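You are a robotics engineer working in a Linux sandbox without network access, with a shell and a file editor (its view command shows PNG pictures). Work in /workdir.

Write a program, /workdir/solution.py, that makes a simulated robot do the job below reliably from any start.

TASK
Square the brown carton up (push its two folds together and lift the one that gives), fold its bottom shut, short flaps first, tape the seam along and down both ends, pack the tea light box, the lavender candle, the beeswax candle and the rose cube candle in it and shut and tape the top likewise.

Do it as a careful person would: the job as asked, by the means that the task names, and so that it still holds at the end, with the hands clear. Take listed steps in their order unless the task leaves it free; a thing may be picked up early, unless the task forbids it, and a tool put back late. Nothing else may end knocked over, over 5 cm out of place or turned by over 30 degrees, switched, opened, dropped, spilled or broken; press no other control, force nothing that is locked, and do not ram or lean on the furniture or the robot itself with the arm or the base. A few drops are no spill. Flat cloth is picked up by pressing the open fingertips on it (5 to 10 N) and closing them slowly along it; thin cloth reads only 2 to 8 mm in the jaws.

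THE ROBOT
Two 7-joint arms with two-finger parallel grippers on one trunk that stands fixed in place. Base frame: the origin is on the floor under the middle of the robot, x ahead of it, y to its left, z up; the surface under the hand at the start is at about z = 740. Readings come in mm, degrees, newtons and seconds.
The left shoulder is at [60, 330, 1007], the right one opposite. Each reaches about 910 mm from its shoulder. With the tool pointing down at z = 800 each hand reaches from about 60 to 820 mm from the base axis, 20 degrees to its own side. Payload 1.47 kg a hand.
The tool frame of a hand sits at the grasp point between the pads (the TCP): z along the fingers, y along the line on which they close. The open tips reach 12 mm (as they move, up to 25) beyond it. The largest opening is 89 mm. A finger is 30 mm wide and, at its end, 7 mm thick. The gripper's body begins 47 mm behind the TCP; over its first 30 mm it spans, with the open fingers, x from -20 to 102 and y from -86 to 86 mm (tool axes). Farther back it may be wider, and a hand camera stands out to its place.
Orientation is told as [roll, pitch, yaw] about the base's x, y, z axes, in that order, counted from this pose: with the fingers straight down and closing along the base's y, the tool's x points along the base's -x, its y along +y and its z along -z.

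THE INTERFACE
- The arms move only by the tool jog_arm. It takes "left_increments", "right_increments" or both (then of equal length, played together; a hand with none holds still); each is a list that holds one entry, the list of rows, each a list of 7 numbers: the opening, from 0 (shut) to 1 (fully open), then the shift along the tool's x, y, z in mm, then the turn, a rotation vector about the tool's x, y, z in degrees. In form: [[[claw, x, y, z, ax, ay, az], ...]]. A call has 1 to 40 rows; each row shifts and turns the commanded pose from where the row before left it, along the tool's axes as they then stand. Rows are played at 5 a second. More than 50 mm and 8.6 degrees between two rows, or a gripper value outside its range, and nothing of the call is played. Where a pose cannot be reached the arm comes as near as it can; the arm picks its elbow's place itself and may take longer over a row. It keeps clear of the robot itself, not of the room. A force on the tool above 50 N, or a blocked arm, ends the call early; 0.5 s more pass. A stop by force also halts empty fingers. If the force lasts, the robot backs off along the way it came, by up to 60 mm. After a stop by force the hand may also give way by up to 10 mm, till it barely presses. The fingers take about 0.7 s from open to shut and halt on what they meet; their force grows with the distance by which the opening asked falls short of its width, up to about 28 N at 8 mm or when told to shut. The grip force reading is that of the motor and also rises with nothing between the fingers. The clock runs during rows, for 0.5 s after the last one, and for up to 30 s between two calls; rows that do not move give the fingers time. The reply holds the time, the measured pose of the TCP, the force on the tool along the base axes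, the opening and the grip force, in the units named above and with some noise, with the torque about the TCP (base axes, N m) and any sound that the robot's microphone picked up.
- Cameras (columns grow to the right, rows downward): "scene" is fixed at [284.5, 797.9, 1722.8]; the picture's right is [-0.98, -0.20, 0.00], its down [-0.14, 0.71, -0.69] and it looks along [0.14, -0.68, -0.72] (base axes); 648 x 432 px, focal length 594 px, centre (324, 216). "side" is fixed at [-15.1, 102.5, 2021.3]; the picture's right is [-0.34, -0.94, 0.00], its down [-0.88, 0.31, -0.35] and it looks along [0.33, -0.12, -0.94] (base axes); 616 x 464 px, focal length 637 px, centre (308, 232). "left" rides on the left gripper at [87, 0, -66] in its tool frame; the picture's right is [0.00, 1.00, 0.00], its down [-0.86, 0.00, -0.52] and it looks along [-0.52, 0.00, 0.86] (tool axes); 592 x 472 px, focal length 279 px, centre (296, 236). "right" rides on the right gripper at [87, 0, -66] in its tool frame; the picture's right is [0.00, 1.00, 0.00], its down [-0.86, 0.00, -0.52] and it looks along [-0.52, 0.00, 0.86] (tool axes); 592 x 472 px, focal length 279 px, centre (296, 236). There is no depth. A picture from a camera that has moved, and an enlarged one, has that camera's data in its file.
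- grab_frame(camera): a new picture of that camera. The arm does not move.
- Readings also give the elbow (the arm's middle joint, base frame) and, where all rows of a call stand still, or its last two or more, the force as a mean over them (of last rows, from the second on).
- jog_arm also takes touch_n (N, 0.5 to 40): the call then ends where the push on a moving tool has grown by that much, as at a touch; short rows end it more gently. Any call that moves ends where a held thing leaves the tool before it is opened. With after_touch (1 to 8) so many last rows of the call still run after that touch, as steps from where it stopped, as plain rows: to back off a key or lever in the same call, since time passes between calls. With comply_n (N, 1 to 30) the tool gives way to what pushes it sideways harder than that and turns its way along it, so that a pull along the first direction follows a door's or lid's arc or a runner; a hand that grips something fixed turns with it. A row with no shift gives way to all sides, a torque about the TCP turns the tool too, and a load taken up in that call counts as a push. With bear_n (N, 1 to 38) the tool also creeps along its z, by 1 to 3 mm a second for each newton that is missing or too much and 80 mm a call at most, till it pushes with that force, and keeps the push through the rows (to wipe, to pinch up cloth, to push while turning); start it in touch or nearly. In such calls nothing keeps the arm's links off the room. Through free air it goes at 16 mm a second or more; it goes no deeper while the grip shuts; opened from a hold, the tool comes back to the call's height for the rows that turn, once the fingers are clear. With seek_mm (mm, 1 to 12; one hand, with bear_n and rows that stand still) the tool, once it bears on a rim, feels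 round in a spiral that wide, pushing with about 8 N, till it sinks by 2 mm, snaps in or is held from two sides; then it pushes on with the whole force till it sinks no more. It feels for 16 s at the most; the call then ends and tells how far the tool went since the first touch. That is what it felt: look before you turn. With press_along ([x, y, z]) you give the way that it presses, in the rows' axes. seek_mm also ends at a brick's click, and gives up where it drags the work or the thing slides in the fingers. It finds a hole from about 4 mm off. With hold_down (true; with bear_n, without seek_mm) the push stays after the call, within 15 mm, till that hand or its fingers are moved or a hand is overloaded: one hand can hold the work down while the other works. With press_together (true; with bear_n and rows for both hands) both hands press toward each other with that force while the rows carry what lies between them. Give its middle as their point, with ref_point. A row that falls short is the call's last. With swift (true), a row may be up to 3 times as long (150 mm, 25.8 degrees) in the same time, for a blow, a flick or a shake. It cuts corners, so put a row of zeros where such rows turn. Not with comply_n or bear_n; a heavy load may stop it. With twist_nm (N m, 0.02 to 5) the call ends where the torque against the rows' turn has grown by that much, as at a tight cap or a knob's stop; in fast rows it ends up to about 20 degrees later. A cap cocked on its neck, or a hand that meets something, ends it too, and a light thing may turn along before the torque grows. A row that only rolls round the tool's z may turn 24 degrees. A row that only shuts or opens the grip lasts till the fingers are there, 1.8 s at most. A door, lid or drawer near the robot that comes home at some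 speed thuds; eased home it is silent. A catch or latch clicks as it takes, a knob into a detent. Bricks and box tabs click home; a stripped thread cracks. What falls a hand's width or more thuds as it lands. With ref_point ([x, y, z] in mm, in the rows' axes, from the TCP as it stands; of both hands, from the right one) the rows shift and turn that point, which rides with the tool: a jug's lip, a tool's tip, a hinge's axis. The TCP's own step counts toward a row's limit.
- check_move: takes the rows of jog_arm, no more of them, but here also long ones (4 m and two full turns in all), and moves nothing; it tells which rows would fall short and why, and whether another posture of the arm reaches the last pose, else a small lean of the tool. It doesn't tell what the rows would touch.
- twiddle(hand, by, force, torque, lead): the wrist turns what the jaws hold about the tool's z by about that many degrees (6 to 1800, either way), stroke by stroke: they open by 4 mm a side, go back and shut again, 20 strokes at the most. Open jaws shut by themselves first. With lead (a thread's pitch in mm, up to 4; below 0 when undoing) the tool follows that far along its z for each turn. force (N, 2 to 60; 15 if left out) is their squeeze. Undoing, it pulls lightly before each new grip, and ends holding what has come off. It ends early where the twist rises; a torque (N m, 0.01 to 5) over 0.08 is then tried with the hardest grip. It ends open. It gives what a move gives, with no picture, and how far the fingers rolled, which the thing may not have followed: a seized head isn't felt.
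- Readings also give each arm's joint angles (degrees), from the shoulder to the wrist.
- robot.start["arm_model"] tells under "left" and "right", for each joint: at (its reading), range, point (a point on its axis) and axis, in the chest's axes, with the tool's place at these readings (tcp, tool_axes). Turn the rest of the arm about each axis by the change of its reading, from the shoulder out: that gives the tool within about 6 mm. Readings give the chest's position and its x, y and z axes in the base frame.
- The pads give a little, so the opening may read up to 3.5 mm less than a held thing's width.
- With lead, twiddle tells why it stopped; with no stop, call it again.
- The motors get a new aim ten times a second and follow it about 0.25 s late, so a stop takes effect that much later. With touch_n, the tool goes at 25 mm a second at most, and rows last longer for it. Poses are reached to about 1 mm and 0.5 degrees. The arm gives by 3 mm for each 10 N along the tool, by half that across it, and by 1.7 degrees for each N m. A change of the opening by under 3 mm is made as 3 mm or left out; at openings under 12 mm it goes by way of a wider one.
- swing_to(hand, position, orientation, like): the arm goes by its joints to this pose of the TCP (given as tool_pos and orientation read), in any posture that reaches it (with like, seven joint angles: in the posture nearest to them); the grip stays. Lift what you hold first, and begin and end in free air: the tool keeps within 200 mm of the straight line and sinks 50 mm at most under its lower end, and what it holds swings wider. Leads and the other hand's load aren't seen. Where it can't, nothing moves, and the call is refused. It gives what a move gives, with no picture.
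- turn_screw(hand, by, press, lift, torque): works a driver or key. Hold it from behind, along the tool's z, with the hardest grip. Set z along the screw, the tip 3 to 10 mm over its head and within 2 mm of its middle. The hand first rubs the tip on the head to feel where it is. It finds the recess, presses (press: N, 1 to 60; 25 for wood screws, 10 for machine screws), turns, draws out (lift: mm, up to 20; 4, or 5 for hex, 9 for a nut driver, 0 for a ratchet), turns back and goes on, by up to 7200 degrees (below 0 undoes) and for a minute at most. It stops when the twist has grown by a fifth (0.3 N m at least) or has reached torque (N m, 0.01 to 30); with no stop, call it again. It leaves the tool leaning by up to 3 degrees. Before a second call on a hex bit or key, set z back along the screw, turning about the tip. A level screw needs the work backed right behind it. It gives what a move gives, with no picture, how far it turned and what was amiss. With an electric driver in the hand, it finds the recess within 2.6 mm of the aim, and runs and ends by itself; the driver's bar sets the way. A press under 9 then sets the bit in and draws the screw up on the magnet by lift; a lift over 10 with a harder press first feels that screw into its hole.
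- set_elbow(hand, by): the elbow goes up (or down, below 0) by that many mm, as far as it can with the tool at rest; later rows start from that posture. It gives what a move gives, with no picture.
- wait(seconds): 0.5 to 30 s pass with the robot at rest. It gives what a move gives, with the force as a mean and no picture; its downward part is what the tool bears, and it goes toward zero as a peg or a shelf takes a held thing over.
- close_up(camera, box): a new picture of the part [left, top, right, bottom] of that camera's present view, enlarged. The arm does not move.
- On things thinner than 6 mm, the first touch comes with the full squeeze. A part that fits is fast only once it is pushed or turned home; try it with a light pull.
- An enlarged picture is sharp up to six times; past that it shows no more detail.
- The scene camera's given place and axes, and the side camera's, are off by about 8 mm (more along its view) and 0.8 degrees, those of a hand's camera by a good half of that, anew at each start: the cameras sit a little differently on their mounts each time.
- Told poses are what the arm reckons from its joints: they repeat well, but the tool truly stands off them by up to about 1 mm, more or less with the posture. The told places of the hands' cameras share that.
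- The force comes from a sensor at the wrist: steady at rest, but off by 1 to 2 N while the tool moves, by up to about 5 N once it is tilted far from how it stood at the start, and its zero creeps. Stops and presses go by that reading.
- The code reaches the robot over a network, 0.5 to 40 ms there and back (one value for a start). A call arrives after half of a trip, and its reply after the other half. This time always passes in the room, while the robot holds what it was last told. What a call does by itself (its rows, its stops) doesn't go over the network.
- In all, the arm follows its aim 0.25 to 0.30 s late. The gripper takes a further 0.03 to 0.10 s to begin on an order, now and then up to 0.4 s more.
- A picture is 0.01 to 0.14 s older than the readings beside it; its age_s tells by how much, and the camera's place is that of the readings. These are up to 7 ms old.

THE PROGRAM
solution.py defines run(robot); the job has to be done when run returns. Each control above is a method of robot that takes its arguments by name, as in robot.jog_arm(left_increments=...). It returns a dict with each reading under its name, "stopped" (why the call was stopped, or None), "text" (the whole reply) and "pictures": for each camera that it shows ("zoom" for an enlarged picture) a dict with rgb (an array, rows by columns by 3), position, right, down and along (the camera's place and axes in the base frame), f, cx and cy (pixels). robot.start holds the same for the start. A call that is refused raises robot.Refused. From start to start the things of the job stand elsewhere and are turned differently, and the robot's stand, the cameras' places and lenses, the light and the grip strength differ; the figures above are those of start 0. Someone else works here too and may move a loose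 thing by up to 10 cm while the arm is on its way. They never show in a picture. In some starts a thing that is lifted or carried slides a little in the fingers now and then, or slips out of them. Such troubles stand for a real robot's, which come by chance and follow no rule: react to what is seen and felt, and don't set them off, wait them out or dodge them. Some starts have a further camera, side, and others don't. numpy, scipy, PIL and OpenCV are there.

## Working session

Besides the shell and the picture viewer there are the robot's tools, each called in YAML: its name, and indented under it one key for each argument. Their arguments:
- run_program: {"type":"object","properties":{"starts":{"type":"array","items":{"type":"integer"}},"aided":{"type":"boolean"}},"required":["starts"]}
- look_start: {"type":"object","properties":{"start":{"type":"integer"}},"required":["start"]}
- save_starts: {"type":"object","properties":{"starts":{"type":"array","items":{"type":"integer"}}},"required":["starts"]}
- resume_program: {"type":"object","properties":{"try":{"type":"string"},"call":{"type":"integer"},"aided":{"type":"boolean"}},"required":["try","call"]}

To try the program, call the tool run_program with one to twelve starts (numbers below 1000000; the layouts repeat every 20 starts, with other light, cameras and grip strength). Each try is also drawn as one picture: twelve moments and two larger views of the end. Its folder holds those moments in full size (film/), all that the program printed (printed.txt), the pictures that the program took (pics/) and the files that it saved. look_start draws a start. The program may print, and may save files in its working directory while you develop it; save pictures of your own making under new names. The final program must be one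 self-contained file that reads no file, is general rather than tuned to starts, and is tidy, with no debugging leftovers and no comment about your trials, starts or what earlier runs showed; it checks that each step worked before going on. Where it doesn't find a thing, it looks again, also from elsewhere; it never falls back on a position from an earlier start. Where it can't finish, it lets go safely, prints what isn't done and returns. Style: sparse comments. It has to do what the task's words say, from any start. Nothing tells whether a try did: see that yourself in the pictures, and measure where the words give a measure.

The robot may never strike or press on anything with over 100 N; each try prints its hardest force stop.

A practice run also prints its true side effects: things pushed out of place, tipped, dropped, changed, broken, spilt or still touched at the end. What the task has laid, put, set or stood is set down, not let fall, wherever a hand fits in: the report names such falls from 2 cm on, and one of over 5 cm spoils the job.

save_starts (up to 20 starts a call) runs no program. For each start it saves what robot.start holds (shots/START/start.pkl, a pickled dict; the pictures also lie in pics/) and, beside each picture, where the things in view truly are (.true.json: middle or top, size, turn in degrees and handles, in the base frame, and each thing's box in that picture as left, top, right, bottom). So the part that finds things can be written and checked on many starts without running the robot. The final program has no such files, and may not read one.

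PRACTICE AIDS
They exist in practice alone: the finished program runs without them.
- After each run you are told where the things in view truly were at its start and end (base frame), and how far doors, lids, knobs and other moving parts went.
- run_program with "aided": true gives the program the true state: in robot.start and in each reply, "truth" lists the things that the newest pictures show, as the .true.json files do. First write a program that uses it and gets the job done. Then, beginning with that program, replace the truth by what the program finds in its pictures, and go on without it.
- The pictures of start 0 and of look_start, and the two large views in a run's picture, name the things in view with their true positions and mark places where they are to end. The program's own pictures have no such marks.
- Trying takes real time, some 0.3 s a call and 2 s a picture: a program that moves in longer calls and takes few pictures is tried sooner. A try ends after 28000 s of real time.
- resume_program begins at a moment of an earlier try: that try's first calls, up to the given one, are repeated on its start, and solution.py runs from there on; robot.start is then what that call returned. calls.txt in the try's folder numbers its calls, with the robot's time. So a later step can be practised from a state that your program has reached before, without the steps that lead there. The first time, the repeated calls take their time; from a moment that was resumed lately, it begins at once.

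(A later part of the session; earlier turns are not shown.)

```bash
cd /workdir && cat src/30_bench.py src/80_dev.py
```

```text
# ---------------------------------------------------------------- moving about the table

STATION, HEADING = vec(485, -125, TABLE), -70.0
# Viewpoints of both hands: x, distance from the middle of the work, heading of the camera's side, tilt.
SURVEY = ((540, 155, 20, 0), (500, 250, 90, -31), (470, 155, 80, 0), (430, 155, 120, -10))
SEARCH = ((360, 340, 90, -20), (640, 340, 60, -20), (650, 170, 45, -15), (340, 180, 90, 0))
LIKE = 0.35
SQUARE = 72


class Bench:
    """What lies on the table, and ways for the hands among it."""

    def __init__(self, robot):
        self.body = Body(robot)
        self.eyes = Eyes(self.body)
        self.box = Carton(STATION, HEADING)
        self.loose = {name: Thing(name, STATION, 0) for name in ("gun", *GOODS)}
        self.table = self.station = self.bed = self.gun_place = self.looked = None
        self.held, self.taken, self.taken_at, self.doubts = {}, None, None, []

    def floor(self, p, R):
        """Lowest safe height of a travelling TCP."""
        if self.table is None:
            return HOME["left"][0][2]
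        balls, radii = hand_balls(p, R, SPAN)
        heights = self.box.height() - 8 * np.maximum(self.box.gap(balls) - radii - 23, 0)
        heights = np.maximum(heights, self.table.height(balls, radii))
        return TABLE + np.max(heights + radii + 28 - (balls - p)[:, 2])

    def laden(self, p, R):
        return self.floor(p, R) + 25

    def room(self, p, R, opening, but):
        """How near the hand comes to the things on the table."""
        balls, radii = hand_balls(p, R, opening)
        gaps = [thing.distance(balls) for thing in (self.box, *self.loose.values()) if thing is not but]
        gaps.append(self.table.gap("tall", balls) + 0.4 * (balls[:, 2] - TABLE))
        return np.min(gaps - radii)

    def push(self, *paths, **options):
        stopped = self.body.push(*paths, **options)
        for hand, width in list(self.held.items()):
            if self.body.opening(hand) < width - 2.5:
                del self.held[hand]
                raise Trouble(f"the {self.taken.name} has slipped out of the fingers")
        if stopped:
            raise Trouble(stopped)

    def travel(self, hand, p, R, opening=None):
        return self.body.path(hand).over(p, R, opening, self.floor)

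    def both(self, *stages, speed=60.0, **options):
        """Move both hands in step through stages, each a function of the hand."""
        paths = [self.body.path(hand) for hand in HANDS]
        for stage in stages:
            goals = [stage(hand) for hand in HANDS]
            rows = max(path.count(*goal[:2], speed) for path, goal in zip(paths, goals))
            for path, goal in zip(paths, goals):
                path.to(*goal, speed=speed, rows=rows)
        self.push(*[path.rest(2) for path in paths], **options)

    def tour(self, hand, *poses):
        """A path through these poses and home."""
        path = self.travel(hand, *poses[0])
        for pose in poses[1:]:
            path.to(*pose)
        return path.over(*HOME[hand], floor=self.floor)

    def park(self, *hands):
        away = [hand for hand in hands if np.linalg.norm(self.body.aim[hand][0] - HOME[hand][0]) > 5]
        if away:
            self.push(*[self.travel(hand, *HOME[hand]).rest(1) for hand in away])

    def retire(self, hand):
        """Take a hand home, by the joints from where it gets no further."""
        self.body.push(self.travel(hand, *HOME[hand]).rest(1))
        self.body.unwind(hand)

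    def gather(self, *stages, lookout=None):
        """Ready both arms for these stages, look at the carton and go to the first stage."""
        body, lookout = self.body, lookout or self.overlook

        def tour(hand):
            return self.tour(hand, *[stage(hand) for stage in (lookout, *stages, self.overlook)])

        def hover(p, R, opening):
            return vec(p[0], p[1], max(p[2], self.floor(p, R), TABLE + self.box.height() + 45)), R, opening

        cramped = [hand for hand in HANDS if not body.at_ease(tour(hand))]
        self.park(*cramped)
        for hand in cramped:
            body.limber([tour(hand)])
        if self.looked is not body.last:
            self.inspect(15, lookout)
        if self.intruders():
            raise Trouble("something lies in the way")
        self.push(*[self.travel(hand, *hover(*stages[0](hand))).rest(2) for hand in HANDS])
        self.both(stages[0], speed=25, touch_n=10)
        body.tare(*HANDS)

    def grasp(self, hand, thing, pose, width, squeeze):
        """Look at a thing from above and take it in the hand; the pose is a function of where it lies."""
        body, (p, R) = self.body, pose(thing)
        self.push(self.travel(hand, p + Z * 90, R, max(width + 18, 50)).rest(2))
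        p, R = pose(thing.adopt(self.follow(thing, [self.eyes.view(hand)], 15)))
        self.push(body.path(hand).to(p + Z * 40, R, speed=120).rest(1))
        if self.touch_down(hand, 5, p) > 4:
            raise Trouble(f"the fingers do not get round the {thing.name}")
        self.push(body.path(hand).rest(5, width - squeeze))
        if abs(body.opening(hand) - width - 1) > 3.5:
            self.push(body.path(hand).rest(4, width + 25))
            raise Trouble(f"the {thing.name} is not between the fingers")
        self.held[hand], self.taken, self.taken_at = width, thing, (p, R)
        away = level(heading(p - self.box.p)) * 20 * (self.box.gap(thing.outline()).min() < 12)
        self.push(body.path(hand).by(Z * 5, speed=25).by(away + Z * 5, speed=30).by(Z * 60, speed=80).rest(1))

    def touch_down(self, hand, force, *points, beyond=0.0):
        """Lower a hand through points until it is stopped for good; returns how far above the last one that is."""
        body, height = self.body, np.inf
        body.tare(hand)
        for _ in range(6):
            before, path = height, body.path(hand)
            for point in points:
                if point[2] + beyond < path.p[2]:
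                    path.to(point + Z * beyond, speed=25)
            touched = body.play(path.to(points[-1] - Z * beyond, speed=9), touch_n=force)
            height = body.pose(hand)[0][2] - points[-1][2]
            note(f"touch {bool(touched)} {height:.1f} {body.force(hand)}", touched and height > 3)
            if not touched or height < 3 or before - height < 1.5:
                break
        return height

    def release(self, hand, opening):
        body = self.body
        self.push(body.path(hand).to(body.pose(hand)[0], speed=20))
        del self.held[hand]
        self.push(body.path(hand).rest(4, opening).by(-body.aim[hand][1][:, 2] * 25, speed=30).by(Z * 30, speed=80))

    def bear(self, hand, direction, force, give):
        """Creep along a direction until the hand presses with that force."""
        body = self.body
        for _ in range(7):
            missing = force + body.force(hand) @ direction
            if abs(missing) < 0.12 * force:
                return
            self.push(body.path(hand).by(direction * np.clip(missing * give, -5, 5), speed=12).rest(2))
        raise Trouble("the carton does not bear the hand")

    # ------------------------------------------------------------ looking

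    def scan(self, viewpoints):
        views = []
        for x, y, yaw, tilt in viewpoints:
            paths = []
            for hand in HANDS:
                side = level(yaw * SIDE[hand])
                paths.append(self.travel(hand, vec(x, y * SIDE[hand] - 130, TABLE + 310), leaning(side, side, tilt), SPAN))
            self.push(*[path.rest(2) for path in paths])
            views += [self.eyes.view(hand) for hand in HANDS]
        return views

    def survey(self, *things):
        """Look the table over for these things, from further places if need be; returns the pictures."""
        for hand in HANDS:
            self.body.unwind(hand)
        views = self.scan(SURVEY)
        if self.table is None:
            self.eyes.calibrate(views)
        missing = [thing for thing in things if not self.pick_out(thing, views)]
        if missing:
            views += self.scan(SEARCH)
        for thing in missing:
            if not self.pick_out(thing, views):
                raise Trouble(f"the {thing.name} is not found")
        return views

    def pick_out(self, thing, views):
        shapes = [thing.but(**change) for change in [{}] + self.doubts * (thing is self.box)]
        scores = [discover(shape, views) for shape in shapes]
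        found = shapes[np.argmax(scores)]
        note(f"found {thing.name} {np.array(scores) * 100} {error(found)}", self.table or max(scores) < 0.55)
        if max(scores) > LIKE:
            self.update(thing, found)
            vars(thing).update(vars(found.place(thing.p, thing.yaw)))
        return max(scores) > LIKE

    def take_stock(self):
        """Find the carton and all that is still loose."""
        body, things = self.body, (self.box, *self.loose.values())
        if self.table is None:
            self.push(*[body.path(hand).by(Z * max(0, TABLE + 330 - body.aim[hand][0][2])).rest(1) for hand in HANDS])
            self.table = Table(self.survey(*things), things)
            self.gun_place = self.loose["gun"].but()
            self.station = self.choose_station()
        else:
            for hand in sorted(HANDS, key=lambda hand: -body.aim[hand][0][2]):
                self.retire(hand)
            self.survey(*things)
        self.taken, self.doubts = None, []
        if self.box.shear < SQUARE:
            self.bed = self.choose_bed() if self.box.shear < 10 else self.box.but()

    def overlook(self, hand):
        out = -self.box.u * SIDE[hand]
        p, R = self.box.p + out * 170 + Z * max(self.box.height() + 110, 220), leaning(out, out, 15)
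        wrist = p - R[:, 2] * 270 - SHOULDER[hand]
        return p - level(heading(wrist)) * max(np.linalg.norm(wrist) - 650, 0), R, SPAN

    def inspect(self, slack=40, lookout=None):
        """Look at the carton from either end and bring its pose up to date; returns the pictures."""
        self.push(*[self.travel(hand, *(lookout or self.overlook)(hand)).rest(2) for hand in HANDS])
        views = [self.eyes.view(hand) for hand in HANDS]
        self.box.adopt(self.follow(self.box, views, slack))
        self.looked = self.body.last
        for thing in self.loose.values():
            found = thing.but()
            if vacated(thing, views) and fit(found, views, 112, 42) > LIKE + 0.2 and found.apart(thing) > 12:
                note(f"NOTICED {thing.name} {found.apart(thing):.0f} {error(found)}")
                self.update(thing, found)
        return views

    def update(self, thing, found):
        if thing.name == "gun" and thing is not self.taken and found.apart(thing) > 25:
            self.gun_place = found.but()
        thing.adopt(found)

    @staticmethod
    def follow(thing, views, slack):
        found, score = sighting(thing, views)
        note(f"see {thing.name} {score:.2f} {found.apart(thing):.0f} {error(found)}")
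        if score < LIKE or found.apart(thing) > slack:
            raise Trouble(f"the {thing.name} is not where it was")
        return found

    # ------------------------------------------------------------ finding room

    def choose_station(self):
        """The place for the carton that is easy to reach and has the most room."""
        def cost(station):
            base, flaps = (station.but(shear=90, pitch=pitch).outline() for pitch in (-90, 0))
            hands = np.array([station.at(u, 180) for u in (-120, -60, 0, 120)])
            short = [25 - self.table.gap("edge", base).min(), 20 - self.table.gap("clutter", flaps).min(),
                     10 - self.table.gap("tall", hands).min()]
            inside = {name: self.work_gap(station, name, thing.outline()) == 0 for name, thing in self.loose.items()}
            crowd = 12 * sum(map(np.any, inside.values())) + 150 * inside["gun"].any() + 5 * inside["gun"].sum()
            return 4 * np.maximum(short, 0).sum() + crowd + np.sum(((station.p - STATION)[:2] / (8, 14)) ** 2)

        return min((Carton(STATION + (x, y, 0), HEADING) for x in range(-20, 31, 10) for y in range(-50, 31, 10)), key=cost)

    def choose_bed(self):
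        """Where to square the carton: where it lies, unless the hands have no room or reach there."""
        def cost(bed):
            tips, rim = np.array([bed.at(-175, 0), bed.at(185, 35), bed.at(185, -35)]), bed.outline()
            short = [240 - reach("left", bed.at(-313, 0)), reach("left", bed.at(-130, 0)) - 640,
                     278 - reach("right", bed.at(200, 0)), reach("right", bed.at(230, 0)) - 630,
                     20 - self.table.gap("edge", tips).min(), 25 - self.table.gap("clutter", tips).min(),
                     70 - self.table.gap("tall", tips).min()]
            if bed.apart(self.box):
                short += [8, 10 - self.table.gap("clutter", rim).min()]
            gun = self.loose["gun"]
            crowd = sum(12 for thing in self.loose.values() if self.bed_gap(bed, thing.outline()).min() == 0)
            return 8 * np.maximum(short, 0).sum() + crowd + 6 * (self.bed_gap(bed, gun.outline()) == 0).sum() + bed.apart(self.box) / 2

        return min((self.box.but(p=self.box.p + (x, y, 0), yaw=self.box.yaw + spin)
                    for x in range(-120, 121, 20) for y in range(-120, 121, 20) for spin in (-16, -8, 0, 8, 16)), key=cost)

    @staticmethod
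    def bed_gap(bed, points):
        return bed.zone_gap(points, (-185, 0, 80, 110), (180, 0, 54, 140), (0, 0, 332, 244))

    @staticmethod
    def work_gap(station, name, points):
        if name == "gun":
            return station.zone_gap(points, (0, 0, 370, 250))
        return station.zone_gap(points, (0, 0, 250, 336), (-130, 35, 80, 250), (130, -30, 80, 230))

    def keep_out(self, name, points):
        """Distance of points of a loose thing from where the hands and the carton have to go next."""
        gaps = [np.maximum(self.box.gap(points) - 6, 0)]
        if self.box.shear < SQUARE:
            gaps.append(self.bed_gap(self.bed, points))
        elif self.box.apart(self.station) > 25 and name != "gun":
            gaps.append(self.station.zone_gap(points, (0, 0, 250, 270)))
        else:
            gaps.append(self.work_gap(self.station, name, points))
        if name == "gun":
            gaps.append(np.maximum(reach("right", points) - 285, 0))
        return np.min(gaps, 0)

    def intruders(self):
        return [thing for name, thing in self.loose.items()
                if not self.box.contains(thing) and self.keep_out(name, thing.outline()).min() == 0]

    def free_spot(self, thing, *teams):
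        """The thing as it would lie at the nearest place that is out of the way and handy for one team of hands."""
        gun = thing.name == "gun"
        places = GRID[::2, ::2].reshape(-1, 3)
        places = places[np.linalg.norm(places - thing.p, axis=1) < (160 if gun else 600)]
        least, wanted = ((6, 0, 8, -40, 15, 20), (12, 12, 20, 0, 30, 50)) if gun else ((6, 0, 20, 2, 20, 35), (15, 15, 40, 25, 40, 80))
        strain = np.min([np.max([np.maximum(np.abs(reach(hand, places) - 490), reach(hand, thing.p) * (len(team) == 1) - 530)
                                 for hand in team], 0) for team in teams], 0)
        berth, options = {"gun": 25, "carton": 45 * (self.box.shear >= SQUARE and not gun)}, []
        for spin in (0, 90) if thing.name == "tea" else (0,):
            points = thing.but(yaw=thing.yaw + spin).outline() + (places - thing.p)[:, None]
            others = np.min([other.gap(points) - berth.get(other.name, 0)
                             for other in (self.box, *self.loose.values()) if other is not thing], 0)
            gaps = [self.keep_out(thing.name, points), self.work_gap(self.station, thing.name, points), others]
            gaps = np.min(gaps + [self.table.gap(kind, points) for kind in ("edge", "clutter", "tall")], 2).T
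            cost = np.linalg.norm(places - thing.p, axis=1) / 2 + spin + 3 * np.maximum(wanted - gaps, 0).sum(1)
            cost += 300 * (gaps[:, 1] < 5) + 4 * np.maximum(strain - 140, 0)
            cost[(gaps < least).any(1) | (strain > 260)] = np.inf
            options.append((cost.min(), spin, places[cost.argmin()]))
        cost, spin, p = min(options)
        if np.isinf(cost):
            raise Trouble(f"there is no room for the {thing.name}")
        note(f"spot {thing.name} {thing.p[:2].round()} -> {p[:2]} {spin} {cost:.0f}")
        return thing.but(p=p, yaw=thing.yaw + spin)


# ---------------------------------------------------------------- DEV
import pickle,builtins,time,zlib,base64,traceback
from PIL import Image
np.set_printoptions(precision=1, suppress=True, linewidth=260)
class D: T={}; fresh=set(); calls=0; t=0.0; job=None; n=0; said={}; t0=time.time()
def print(*a,**k):
    with open('log.txt','a') as f: builtins.print(*a,file=f,**k)
def note(text,show=True):
    if show: print(f'{D.t:4.0f}',text)
NAMES={'tea':'tea light box','lavender':'lavender candle','beeswax':'beeswax candle','rose':'rose cube candle','gun':'red tape gun','carton':'brown carton'}
class Spy:
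    def __init__(s,robot):
        s.r=robot; s.Refused=robot.Refused; s.start=dict(robot.start); s.start.setdefault('arm_model',MODEL); s.see(s.start)
    def see(s,rep):
        D.t=rep.get('time',D.t)
        if 'truth' not in rep: return
        new={t['name']:t for t in rep['truth']}
        for k,n in NAMES.items():
            if n in new and n in D.T and D.job:
                d=np.linalg.norm(vec(*new[n]['centre'])-D.T[n]['centre']); j=D.job
                if d>14 and not (j.held and j.taken.name==k) and not (k=='carton' and any(f.name in('handle','square') for f in traceback.extract_stack()) and not any(f.name=='gather' for f in traceback.extract_stack())):
                    r=rep if 'time' in rep else j.body.last
                    note(f"!!JUMP {k} {d:.0f} {D.T[n]['centre']}->{new[n]['centre']} yaw {D.T[n]['yaw']}->{new[n]['yaw']} fresh={n in D.fresh} call {D.calls} dist {[(int(np.linalg.norm(vec(*q[h+'_tool_pos'])-D.T[n]['centre']))) for q in (j.body.last,r) for h in HANDS]} {[f.name for f in traceback.extract_stack()][-9:-4]}")
        D.T.update(new); D.fresh=set(new)
    def __getattr__(s,name):
        def call(**k):
            D.calls+=1; rep=getattr(s.r,name)(**k); s.see(rep); st=rep.get('stopped')
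            for l in rep['text'].splitlines():
                if 'out of reach' in l: note('REACH '+l[:170])
            if 'time' in rep:
                with open('jogs.pkl','ab') as f: pickle.dump((D.calls,name,k,{a:b for a,b in rep.items() if a not in('pictures','text')},[f.name for f in traceback.extract_stack() if hasattr(Job,f.name)]),f)
            if st and 'as was asked' not in st: note(f'STOP {name} {st[:120]}','left the tool' not in st or D.job.held)
            h=set(re.findall(r'\w+',rep.get('heard') or ''))-{'rip','snap'}
            if h: note(f'HEARD {h}')
            return rep
        return call
def true_thing(x):
    t=D.T.get(NAMES[x.name])
    if not t: return None
    y=x.but(p=t['centre'],yaw=t['yaw'])
    if x.name=='gun': y.place(y.at(-93.3,-16.8),y.yaw)
    if x.name=='carton':
        y.place(y.p,x.yaw+x.twist(y)); y.place(y.p-y.axes@x.solids()[0].middle,y.yaw)
    return y
def error(x):
    y=true_thing(x)
    if y is None: return f'at {x.p[:2].round()} {x.yaw:.0f}'
    return f"err {(x.p-y.p)[:2]} {y.twist(x):.1f}"+('' if NAMES[x.name] in D.fresh else ' stale')+(f" tilt {D.T[NAMES[x.name]]['tilt']}" if x.name!='carton' and D.T[NAMES[x.name]]['tilt']>2 else '')
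def state(flaps=False):
    s=''
    if 'brown carton' in D.T:
        c=D.T['brown carton']; s+=f"C{[int(v) for v in c['centre']]} y{c['yaw']:.0f} t{c['tilt']} "
    for n,v in sorted(D.T.items()):
        if n.startswith('brown carton ') and 'now' in v and n in D.fresh:
            w=n.split()[2:]
            if (w[1]==D.job.box.upper_end() and flaps) or (w[1]=='wall' and (not flaps or abs(v['now']-90)>2)): s+=w[0][0].upper()+w[1][0]+f"={v['now']:.0f} "
    return s
def gun_true(j):
    if 'red tape gun' not in D.fresh: return ''
    g=D.T['red tape gun']; p,R=j.body.pose('right'); at,A=j.gun_grip; G=R@A.T
    return f"resid {G.T@(vec(*g['centre'])-p)+at-(93.3,16.8,29)} {[G.T@(vec(*h)-p)+at-(0,0,29) for h in g.get('handles',[])]}"
_view=Eyes.view
def _saved(self,hand):
    rep=self.body.robot.grab_frame(camera=hand); v=_view(self,hand,rep); D.n+=1; b=self.body; j=D.job
    pic=dict(rep['pictures'][hand]); where=[f.name for f in traceback.extract_stack() if hasattr(Job,f.name) and f.name!='attempt']
    name=f"v{D.n:03d}_{where[0]}_{where[-1]}_{hand}" if where else f'v{D.n:03d}_{hand}'
    Image.fromarray(pic.pop('rgb')).save(name+'.png')
    with open('views.pkl','ab') as f: pickle.dump(dict(name=name,hand=hand,pic=pic,poses=[(*b.pose(h),b.opening(h)) for h in HANDS],mount=self.mount[hand],wood=self.wood[hand],T=dict(D.T),fresh=D.fresh,box=dict(vars(j.box)),t=D.t),f)
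    return v
Eyes.view=_saved
def freeze(j,k):
    st=dict(k=k,box=vars(j.box),loose={n:vars(t) for n,t in j.loose.items()},station=vars(j.station),gun_place=vars(j.gun_place),
            maps={n:m.astype(np.int16) for n,m in j.table.maps.items()},mount=j.eyes.mount,wood=j.eyes.wood,calls=D.calls,ends=j.ends,packed=j.packed,bed=vars(j.bed))
    pickle.dump(st,open(f'state{k}.pkl','wb'))
def thaw(j,st):
    vars(j.box).update(st['box']); j.station=j.box.but(**st['station']); j.gun_place=j.loose['gun'].but(**st['gun_place'])
    j.loose={n:j.loose[n].but(**v) for n,v in st['loose'].items()}; j.table=Table.__new__(Table); j.table.maps=st['maps']
    j.eyes.mount,j.eyes.wood=st['mount'],st['wood']; D.calls=st['calls']; j.ends=st.get('ends',1); j.packed=st.get('packed',[-70*j.ends,64*j.ends,0,0][:5-len(j.loose)]); j.bed=j.box.but(**st['bed']); return st['k']
def run(robot):
    j=D.job=Job(Spy(robot)); first=thaw(j,pickle.loads(zlib.decompress(base64.b64decode(STATE)))) if STATE else 0
    try:
        if not STATE:
            j.take_stock(); freeze(j,0); note(f'station {j.station.p[:2]} box {j.box.p[:2]} {j.box.yaw:.0f}')
        for k,(name,step) in list(enumerate(j.steps()))[first:LAST+1]:
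            fresh=j.looked is j.body.last; j.body.wait()
            if fresh: j.looked=j.body.last
            freeze(j,k); note(f'#### {k} {name} (call {D.calls}, real {time.time()-D.t0:.0f})')
            if not j.attempt(step):
                j.give_up(); note(f'GAVE UP {name}'); builtins.print('GAVE UP',name); break
        else: j.park(*HANDS)
    except Exception as e:
        note(f'CRASH {e!r} {[(f.name,f.lineno) for f in traceback.extract_tb(e.__traceback__)]}'); builtins.print('CRASH')
    j.body.wait(); note(f'END {state(True)} real {time.time()-D.t0:.0f} cpu {time.process_time():.0f}')
```

```bash
cd /workdir && sed -n 1,340p src/40_job.py
```

```text
# ---------------------------------------------------------------- the job

# Heights of the left and right fingertips at the two folds, counted from the creases, in the order that they are tried.
KEYS = ((0.4, 0.4), (-0.4, 1.0), (1.2, 0.0), (-1.1, 1.6))
# Place in the carton (along, across) and the hand's roll and tilt there.
SLOTS = {"tea": (-68, 8, 26, 12), "lavender": (5, 31, 0, 20), "beeswax": (1, -32, 0, 4), "rose": (70, -5, -26, 10)}
# Marks of the roller: along the seam, above the top, and the gun's lean.
TAIL = 45.0
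TAPING = ((-145, 95, -10), (-132, -TAIL, -10), (-110, -TAIL, -10), (-110, 12, -10), (-35, 12, 0), (40, 12, 20),
          (40, 12, 52), (110, 12, 52), (110, -TAIL, 52), (110, -TAIL, 35), (122, 20, 45))
WAY_BACK = ((100, 28, 45), (41, 28, 45), (40, 28, 20), (-35, 50, 0), TAPING[0])


class Job(Bench):
    def __init__(self, robot):
        super().__init__(robot)
        self.gun_grip, self.keys, self.pressure = GUN_GRIP, list(KEYS), 1.0
        self.ends, self.packed, self.mishaps = 1, [], 0

    def steps(self):
        def shut(end):
            return [(f"fold the {end}'s short flaps", self.fold_short), (f"fold the {end}'s long flaps", self.fold_long),
                    (f"tape the {end}", self.tape)]

        return [("square the carton up", self.square), ("turn its bottom up", lambda: self.turn_over(-90)),
                *shut("bottom"), ("turn it upright", lambda: self.turn_over(-270)), ("open its top wide", self.spread_long),
                *[(f"pack the {name}", functools.partial(self.pack, name)) for name in SLOTS],
                *shut("top"), ("put the tape gun back", self.finish)]

    def attempt(self, step):
        """Do a step, taking stock anew after each mishap; returns whether it is done."""
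        for self.mishaps in range(6):
            try:
                if self.mishaps or self.table is None:
                    self.take_stock()
                self.make_room()
                step()
                return True
            except (Trouble, self.body.robot.Refused) as trouble:
                print("Trouble:", trouble)
                if self.held:
                    break
        return False

    def give_up(self):
        """Put back whatever is still held and take the hands away, as far as the arms allow."""
        for hand in sorted(HANDS, key=lambda hand: hand in self.held):
            try:
                if hand in self.held:
                    p, R = self.taken_at
                    self.push(self.body.path(hand).over(p + Z * 60, R, floor=lambda *pose: TABLE + 420, speed=120))
                    self.touch_down(hand, 3, p, beyond=7)
                    self.release(hand, self.held[hand] + 20)
                self.retire(hand)
            except (Trouble, self.body.robot.Refused) as trouble:
                print("Trouble:", trouble)

    def clear_away(self):
        for thing in self.intruders():
            if thing.name == "gun":
                self.shift_gun(self.free_spot(thing, ["right"]))
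            else:
                self.shift_good(self.free_spot(thing, ["left"], ["right"]))

    def make_room(self):
        """Move loose things out of the way, and a squared carton to where it is worked on."""
        self.clear_away()
        if self.box.shear >= SQUARE and self.box.apart(self.station) > 25:
            self.handle(self.box.but().adopt(self.station))
            self.clear_away()

    # ------------------------------------------------------------ squaring

    def feel_table(self, hand):
        """Lower the fingertips onto the table; returns how much higher it reads than expected."""
        body = self.body
        start = body.aim[hand][0]
        if not body.play(body.path(hand).by(-Z * 14, speed=5), touch_n=2.0):
            raise Trouble("the table is not felt")
        p, R = body.pose(hand)
        rise = p[2] - against(Z * TABLE, Z, R, body.opening(hand))[0][2]
        if rise > 3:
            raise Trouble("a fingertip has come down on something")
        self.push(body.path(hand).to(start, speed=30).rest(1))
        body.tare(hand)
        return rise

    def slide_flat(self, goal):
        """Slide the flat carton along under the fingertips of both hands."""
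        box = self.box
        inset = np.clip(reach("right", box.at(115, 0)) - 590, 0, 50)

        def press(f, height):
            def stage(hand):
                out = -level(box.yaw + f * (goal.yaw - box.yaw)) * SIDE[hand]
                point = box.p + f * (goal.p - box.p) + out * (80 + inset * SIDE[hand]) + Z * height
                return against(point, Z, leaning(out, out, 8), 60.0)
            return stage

        self.gather(press(0, 25), press(1, 10))
        height = 13
        while sum(self.body.force(hand)[2] for hand in HANDS) < 14 and height > 4:
            height -= 1.5
            self.both(press(0, height), speed=15)
        note(f"slide {height} {self.body.force('left')} {self.body.force('right')}")
        self.both(*[press(f, height) for f in (0.25, 0.5, 0.75, 1)], speed=25)
        self.both(press(1, 30), speed=25)
        self.bed = box.adopt(goal).but()

    def square(self):
        """Stop the left fold with one hand, and with the other lead the right one up and over, so that it stays."""
        body, box = self.body, self.box
        if box.shear >= SQUARE:
            return
        if box.apart(self.bed) > 15:
            self.slide_flat(self.bed)

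        def fold(angle):
            before, after = np.interp([box.shear, angle], [30, 80], [0, 65])
            return box.at(after - before - LONG - SHORT * cos(box.shear), 0)

        def mark(hand, angle):
            u = box.u
            if hand == "right":
                R = leaning(u, u, 6)
                point = fold(angle) + u * 2 * LONG + Z * CARD + 2 * SHORT * (u * cos(angle) + Z * sin(angle))
                return point - R @ vec(-15, 0, tip(60)), R, 60.0
            tilt = np.clip(angle - 48, 5, 50)
            R = leaning(box.v, -u, tilt)
            point = fold(angle) - u * CARD * sin(angle) + Z * max(CARD, 1 + 14 * sin(tilt))
            return point - 7 * (u * cos(tilt) + Z * sin(tilt)) - R[:, 2] * tip(0), R, 0.0

        def beside(gap, *rises):
            def stage(hand):
                p, R, opening = mark(hand, box.shear)
                return p - box.u * SIDE[hand] * gap + Z * rises[HANDS.index(hand)], R, opening
            return stage

        def lag(hand, angle):
            return (body.pose(hand)[0] - mark(hand, angle)[0]) @ box.u

        def swing(start, end, force, hands=HANDS):
            """Lead the lifted fold round its hinge with a thrust along the rising wall; returns the slack between the hands."""
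            along = box.u * cos(start) + Z * sin(start)
            extra = np.clip((force - body.force("right") @ along) * np.interp(start, [20, 80], [0.55, 0.35]), -12, 12)
            paths = [body.path(hand) for hand in hands]
            for path in paths:
                before = path.p - mark(path.hand, start)[0]
                if path.hand == "right":
                    after = turn(box.v, start - end) @ before - along * extra
                else:
                    after = before * max(cos(end), 0.2) / max(cos(start), 0.2) + box.u * extra * cos(start)
                for f in np.linspace(0.2, 1, 5):
                    p, R, _ = mark(path.hand, start + f * (end - start))
                    path.row(p + f * after + (1 - f) * before, R)
            self.push(*[path.rest(2) for path in paths])
            note(f"sq {end} F={body.force('right') @ (box.u * cos(end) + Z * sin(end)):.1f} du={lag('right', end) - lag('left', end):.1f} dz={(body.pose('right')[0] - mark('right', end)[0])[2]:.1f} {(body.pose('left')[0] - mark('left', end)[0])[2]:.1f} {state()}", end in (22, 60, 97, 133))
            return lag("right", end) - lag("left", end)

        def prise():
            self.both(beside(7, 5, 2), speed=25, touch_n=10)
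            body.tare(*HANDS)
            rises = [self.feel_table(hand) + key for hand, key in zip(HANDS, self.keys[0])]
            self.both(beside(7, *rises), beside(-5, *rises), speed=15)
            note(f"folds {np.array(rises)} {lag('left', 2):.1f} {lag('right', 2):.1f}")
            if abs(lag("right", 2) - lag("left", 2)) > 6:
                self.both(beside(10, *rises))
                raise Trouble("the folds are not felt")
            box.place(box.at(lag("left", 2), 0), box.yaw)
            tight = swing(2, 2, 24)
            swing(2, 8, 24)
            swing(8, 14, 22)
            if swing(14, 22, 18) < tight + 3:
                swing(22, 30, 11)
                return
            swing(22, 22, 30)
            if swing(22, 30, 30) > tight + 5:
                swing(30, 16, 14)
                swing(16, 2, 8)
                self.both(beside(10, *rises), speed=20)
                self.keys.append(self.keys.pop(0))
                raise Trouble("the fold does not give")
            swing(30, 30, 12)

        self.gather(beside(7, 70, 70), *[functools.partial(mark, angle=a) for a in (box.shear, 60, 97)],
                    lookout=beside(7, 150, 150))
        self.doubts = [{"shear": shear} for shear in (2, 20, 40, 60, 90)]
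        if box.shear < 10:
            prise()
        else:
            self.both(beside(7, 0, 20))
            self.both(beside(-3, 0, 8), beside(-3, 0, -2), speed=15)
        for start, end in itertools.pairwise(np.linspace(30 if box.shear < 10 else box.shear, 90, 7)):
            swing(start, end, 10 if start < 70 else 12)
        swing(90, 97, 12)
        swing(97, 97, 12)
        away = body.path("left").by(-box.u * 12, speed=10)
        self.push(away.by(Z * 165 - box.u * 60, R=leaning(box.v, -box.u, 35)))
        for step in ((97, 104, 9), (104, 111, 7), (111, 118, 5), (118, 125, 4), (125, 133, 4)):
            swing(*step, ["right"])
        body.wait(10)
        path = body.path("right")
        ahead = path.p - mark("right", 133)[0]
        for back in range(1, 44):
            path.row(mark("right", 133 - back)[0] + ahead + Z * back / 10)
        self.push(path.by(Z * 50))
        box.place(fold(90) + box.u * (LONG - 15), box.yaw).shear = 90
        measure_shear(box, self.inspect(60))
        note(f"squared {box.shear} {error(box)} {state()}")
        self.doubts = []
        if box.shear < SQUARE:
            raise Trouble("the carton does not stay square")

    # ------------------------------------------------------------ handling the box with both hands

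    def handle(self, goal):
        """Take the box between its end walls, turn it about its length as far as the goal is, and set it down there."""
        body, box = self.body, self.box
        sweep = goal.pitch - box.pitch
        pitches, top = ({"left": 25, "right": 56}, 150) if sweep else ({"left": -15, "right": -10}, box.waist() + 70)
        count = int(max(abs(sweep) / 5, abs(goal.yaw - box.yaw) / 4, 2))

        def hold(f, height, gap):
            def stage(hand):
                u = level(box.yaw + f * (goal.yaw - box.yaw))
                out, pitch = -u * SIDE[hand], turn(u, pitches[hand] + f * sweep)
                point = box.p + f * (goal.p - box.p) + Z * height + out * (LONG + CARD + gap) - pitch @ Z * 15 * sin(22)
                return against(point, out, pitch @ leaning(out, out, 22), 53.0 - 7 * SIDE[hand])
            return stage

        def carry(gap):
            return [hold(f, top, gap) for f in np.linspace(0, 1, count + 1)] + [hold(1, goal.waist() + 12, gap)]

        def squeeze():
            return (body.force("right") - body.force("left")) @ unit(body.aim["right"][0] - body.aim["left"][0]) / 2

        def set_down(f, height, gap):
            self.both(hold(f, height, gap), speed=20)
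            self.both(hold(f, height, 3), speed=10)
            self.both(hold(f, height, 18), hold(f, height + 20, 30))

        start, gap = box.waist(), -1.5
        self.gather(hold(0, start + 20, 30), hold(0, start, 0), *carry(0), hold(1, goal.waist(), -3),
                    hold(1, goal.waist() + 20, 30))
        self.both(hold(0, start, 18), speed=100)
        self.doubts = [{"pitch": goal.pitch}]
        wanted = 5 + 0.7 * len(self.packed)
        try:
            self.both(hold(0, start, gap), speed=25)
            while squeeze() < wanted:
                gap -= min(2.5, 0.45 * (wanted + 2 - squeeze()))
                if gap < -11:
                    raise Trouble("the carton is not felt between the hands")
                self.both(hold(0, start, gap), speed=25)
            note(f"squeeze {gap:.1f} {squeeze():.1f} {state()}")
            self.both(*carry(gap), speed=80)
        except Trouble:
            p, R = body.aim["right"]
            stages = carry(gap)[:-1]
            misses = [np.linalg.norm(stage("right")[0] - p) + 300 * np.abs(stage("right")[1] - R).max() for stage in stages]
            self.both(*stages[max(np.argmin(misses) - 1, 0)::-1], hold(0, start + 12, gap))
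            set_down(0, start, gap)
            raise
        note(f"carried {squeeze():.1f} {state()}")
        set_down(1, goal.waist(), gap)
        self.box, self.doubts = goal, [{"pitch": box.pitch}]
        self.inspect()
        self.doubts = []

    def turn_over(self, pitch):
        while self.box.pitch > pitch:
            self.handle(self.box.but(pitch=self.box.pitch - 90).adopt(self.station))

    # ------------------------------------------------------------ flaps

    def check_flaps(self, which, expected, low, high):
        """Look at these upper flaps after bending them; returns their angles."""
        box = self.box
        setattr(box, box.upper_end(), tuple(expected if k in which else a for k, a in enumerate(box.upper_flaps())))
        angles = measure_flaps(box, self.inspect(), which, low, high)
        note(f"flaps {angles} {state(True)}")
        return angles

    def fold_short(self):
        box = self.box

        def press(angle, gap=0.0):
            def stage(hand):
                out = -box.u * SIDE[hand]
                normal = out * cos(angle) + Z * sin(angle)
                lever = np.interp(angle, [0, 30, 68, 100], [50, 42, 38, 44])
                point = box.p + out * LONG + Z * (box.rim() - 4) + lever * (Z * cos(angle) - out * sin(angle))
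                return against(point + normal * (CARD + gap), normal, leaning(out, out, 22), 0.0)
            return stage

        self.gather(press(0, 28), press(135))
        self.both(*[press(a) for a in (0, 5, 10, 15)], speed=25)
        self.both(*[press(a) for a in range(20, 156, 5)])
        note(f"short {state(True)}")
        self.body.wait(12 + 3 * self.mishaps)
        self.both(*[press(a) for a in range(150, 60, -6)], press(60, 30))
        box.shear = 90
        if min(self.check_flaps((1, 3), 90, 0, 112)) < 83 - self.mishaps:
            raise Trouble("a short flap does not stay down")

    def at_long_flaps(self, across, above, facing, splay=0.4):
        """Stage with a fingertip's corner on either side of the box, placed from the flap's hinge."""
        box = self.box

        def stage(hand):
            out, aside = box.v * SIDE[hand], -box.u * SIDE[hand]
            R = leaning(aside, unit(aside + splay * out), 43)
            corner = vec(15, 7 * facing * np.sign(out @ R[:, 1]), tip(0))
            return box.p + out * (SHORT + across) + Z * (box.rim() + above) - R @ corner, R, 0.0
        return stage

    def spread_long(self):
        def press(angle, gap=0.0):
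            lever = np.interp(angle, [0, 60], [52, 46])
            return self.at_long_flaps(lever * sin(angle) - gap * cos(angle), lever * cos(angle) + gap * sin(angle) + 2, 1)

        self.gather(self.at_long_flaps(-22, 87, 1), press(0, 22), press(128))
        self.both(press(0, 22))
        self.both(*[press(a) for a in (0, 5, 10, 15)], speed=25)
        self.both(*[press(a) for a in range(20, 129, 6)])
        note(f"spread {state(True)}")
        self.body.wait(8)
        self.both(*[press(a) for a in range(120, 30, -10)], press(35, 30))
        if max(self.check_flaps((0, 2), -74, -100, 0)) > -55:
            raise Trouble("a long flap does not stay open")

    def fold_long(self):
        def press(angle, gap=0.0):
            if angle < 0:
                return self.at_long_flaps(CARD + gap - FLAP * sin(angle), FLAP * cos(angle) - 18, -1, 0.4 + 0.3 * sin(angle))
            lever, off = np.interp(angle, [0, 70], [47, 43]), CARD + gap
            return self.at_long_flaps(off * cos(angle) - lever * sin(angle), lever * cos(angle) + off * sin(angle), -1)
```

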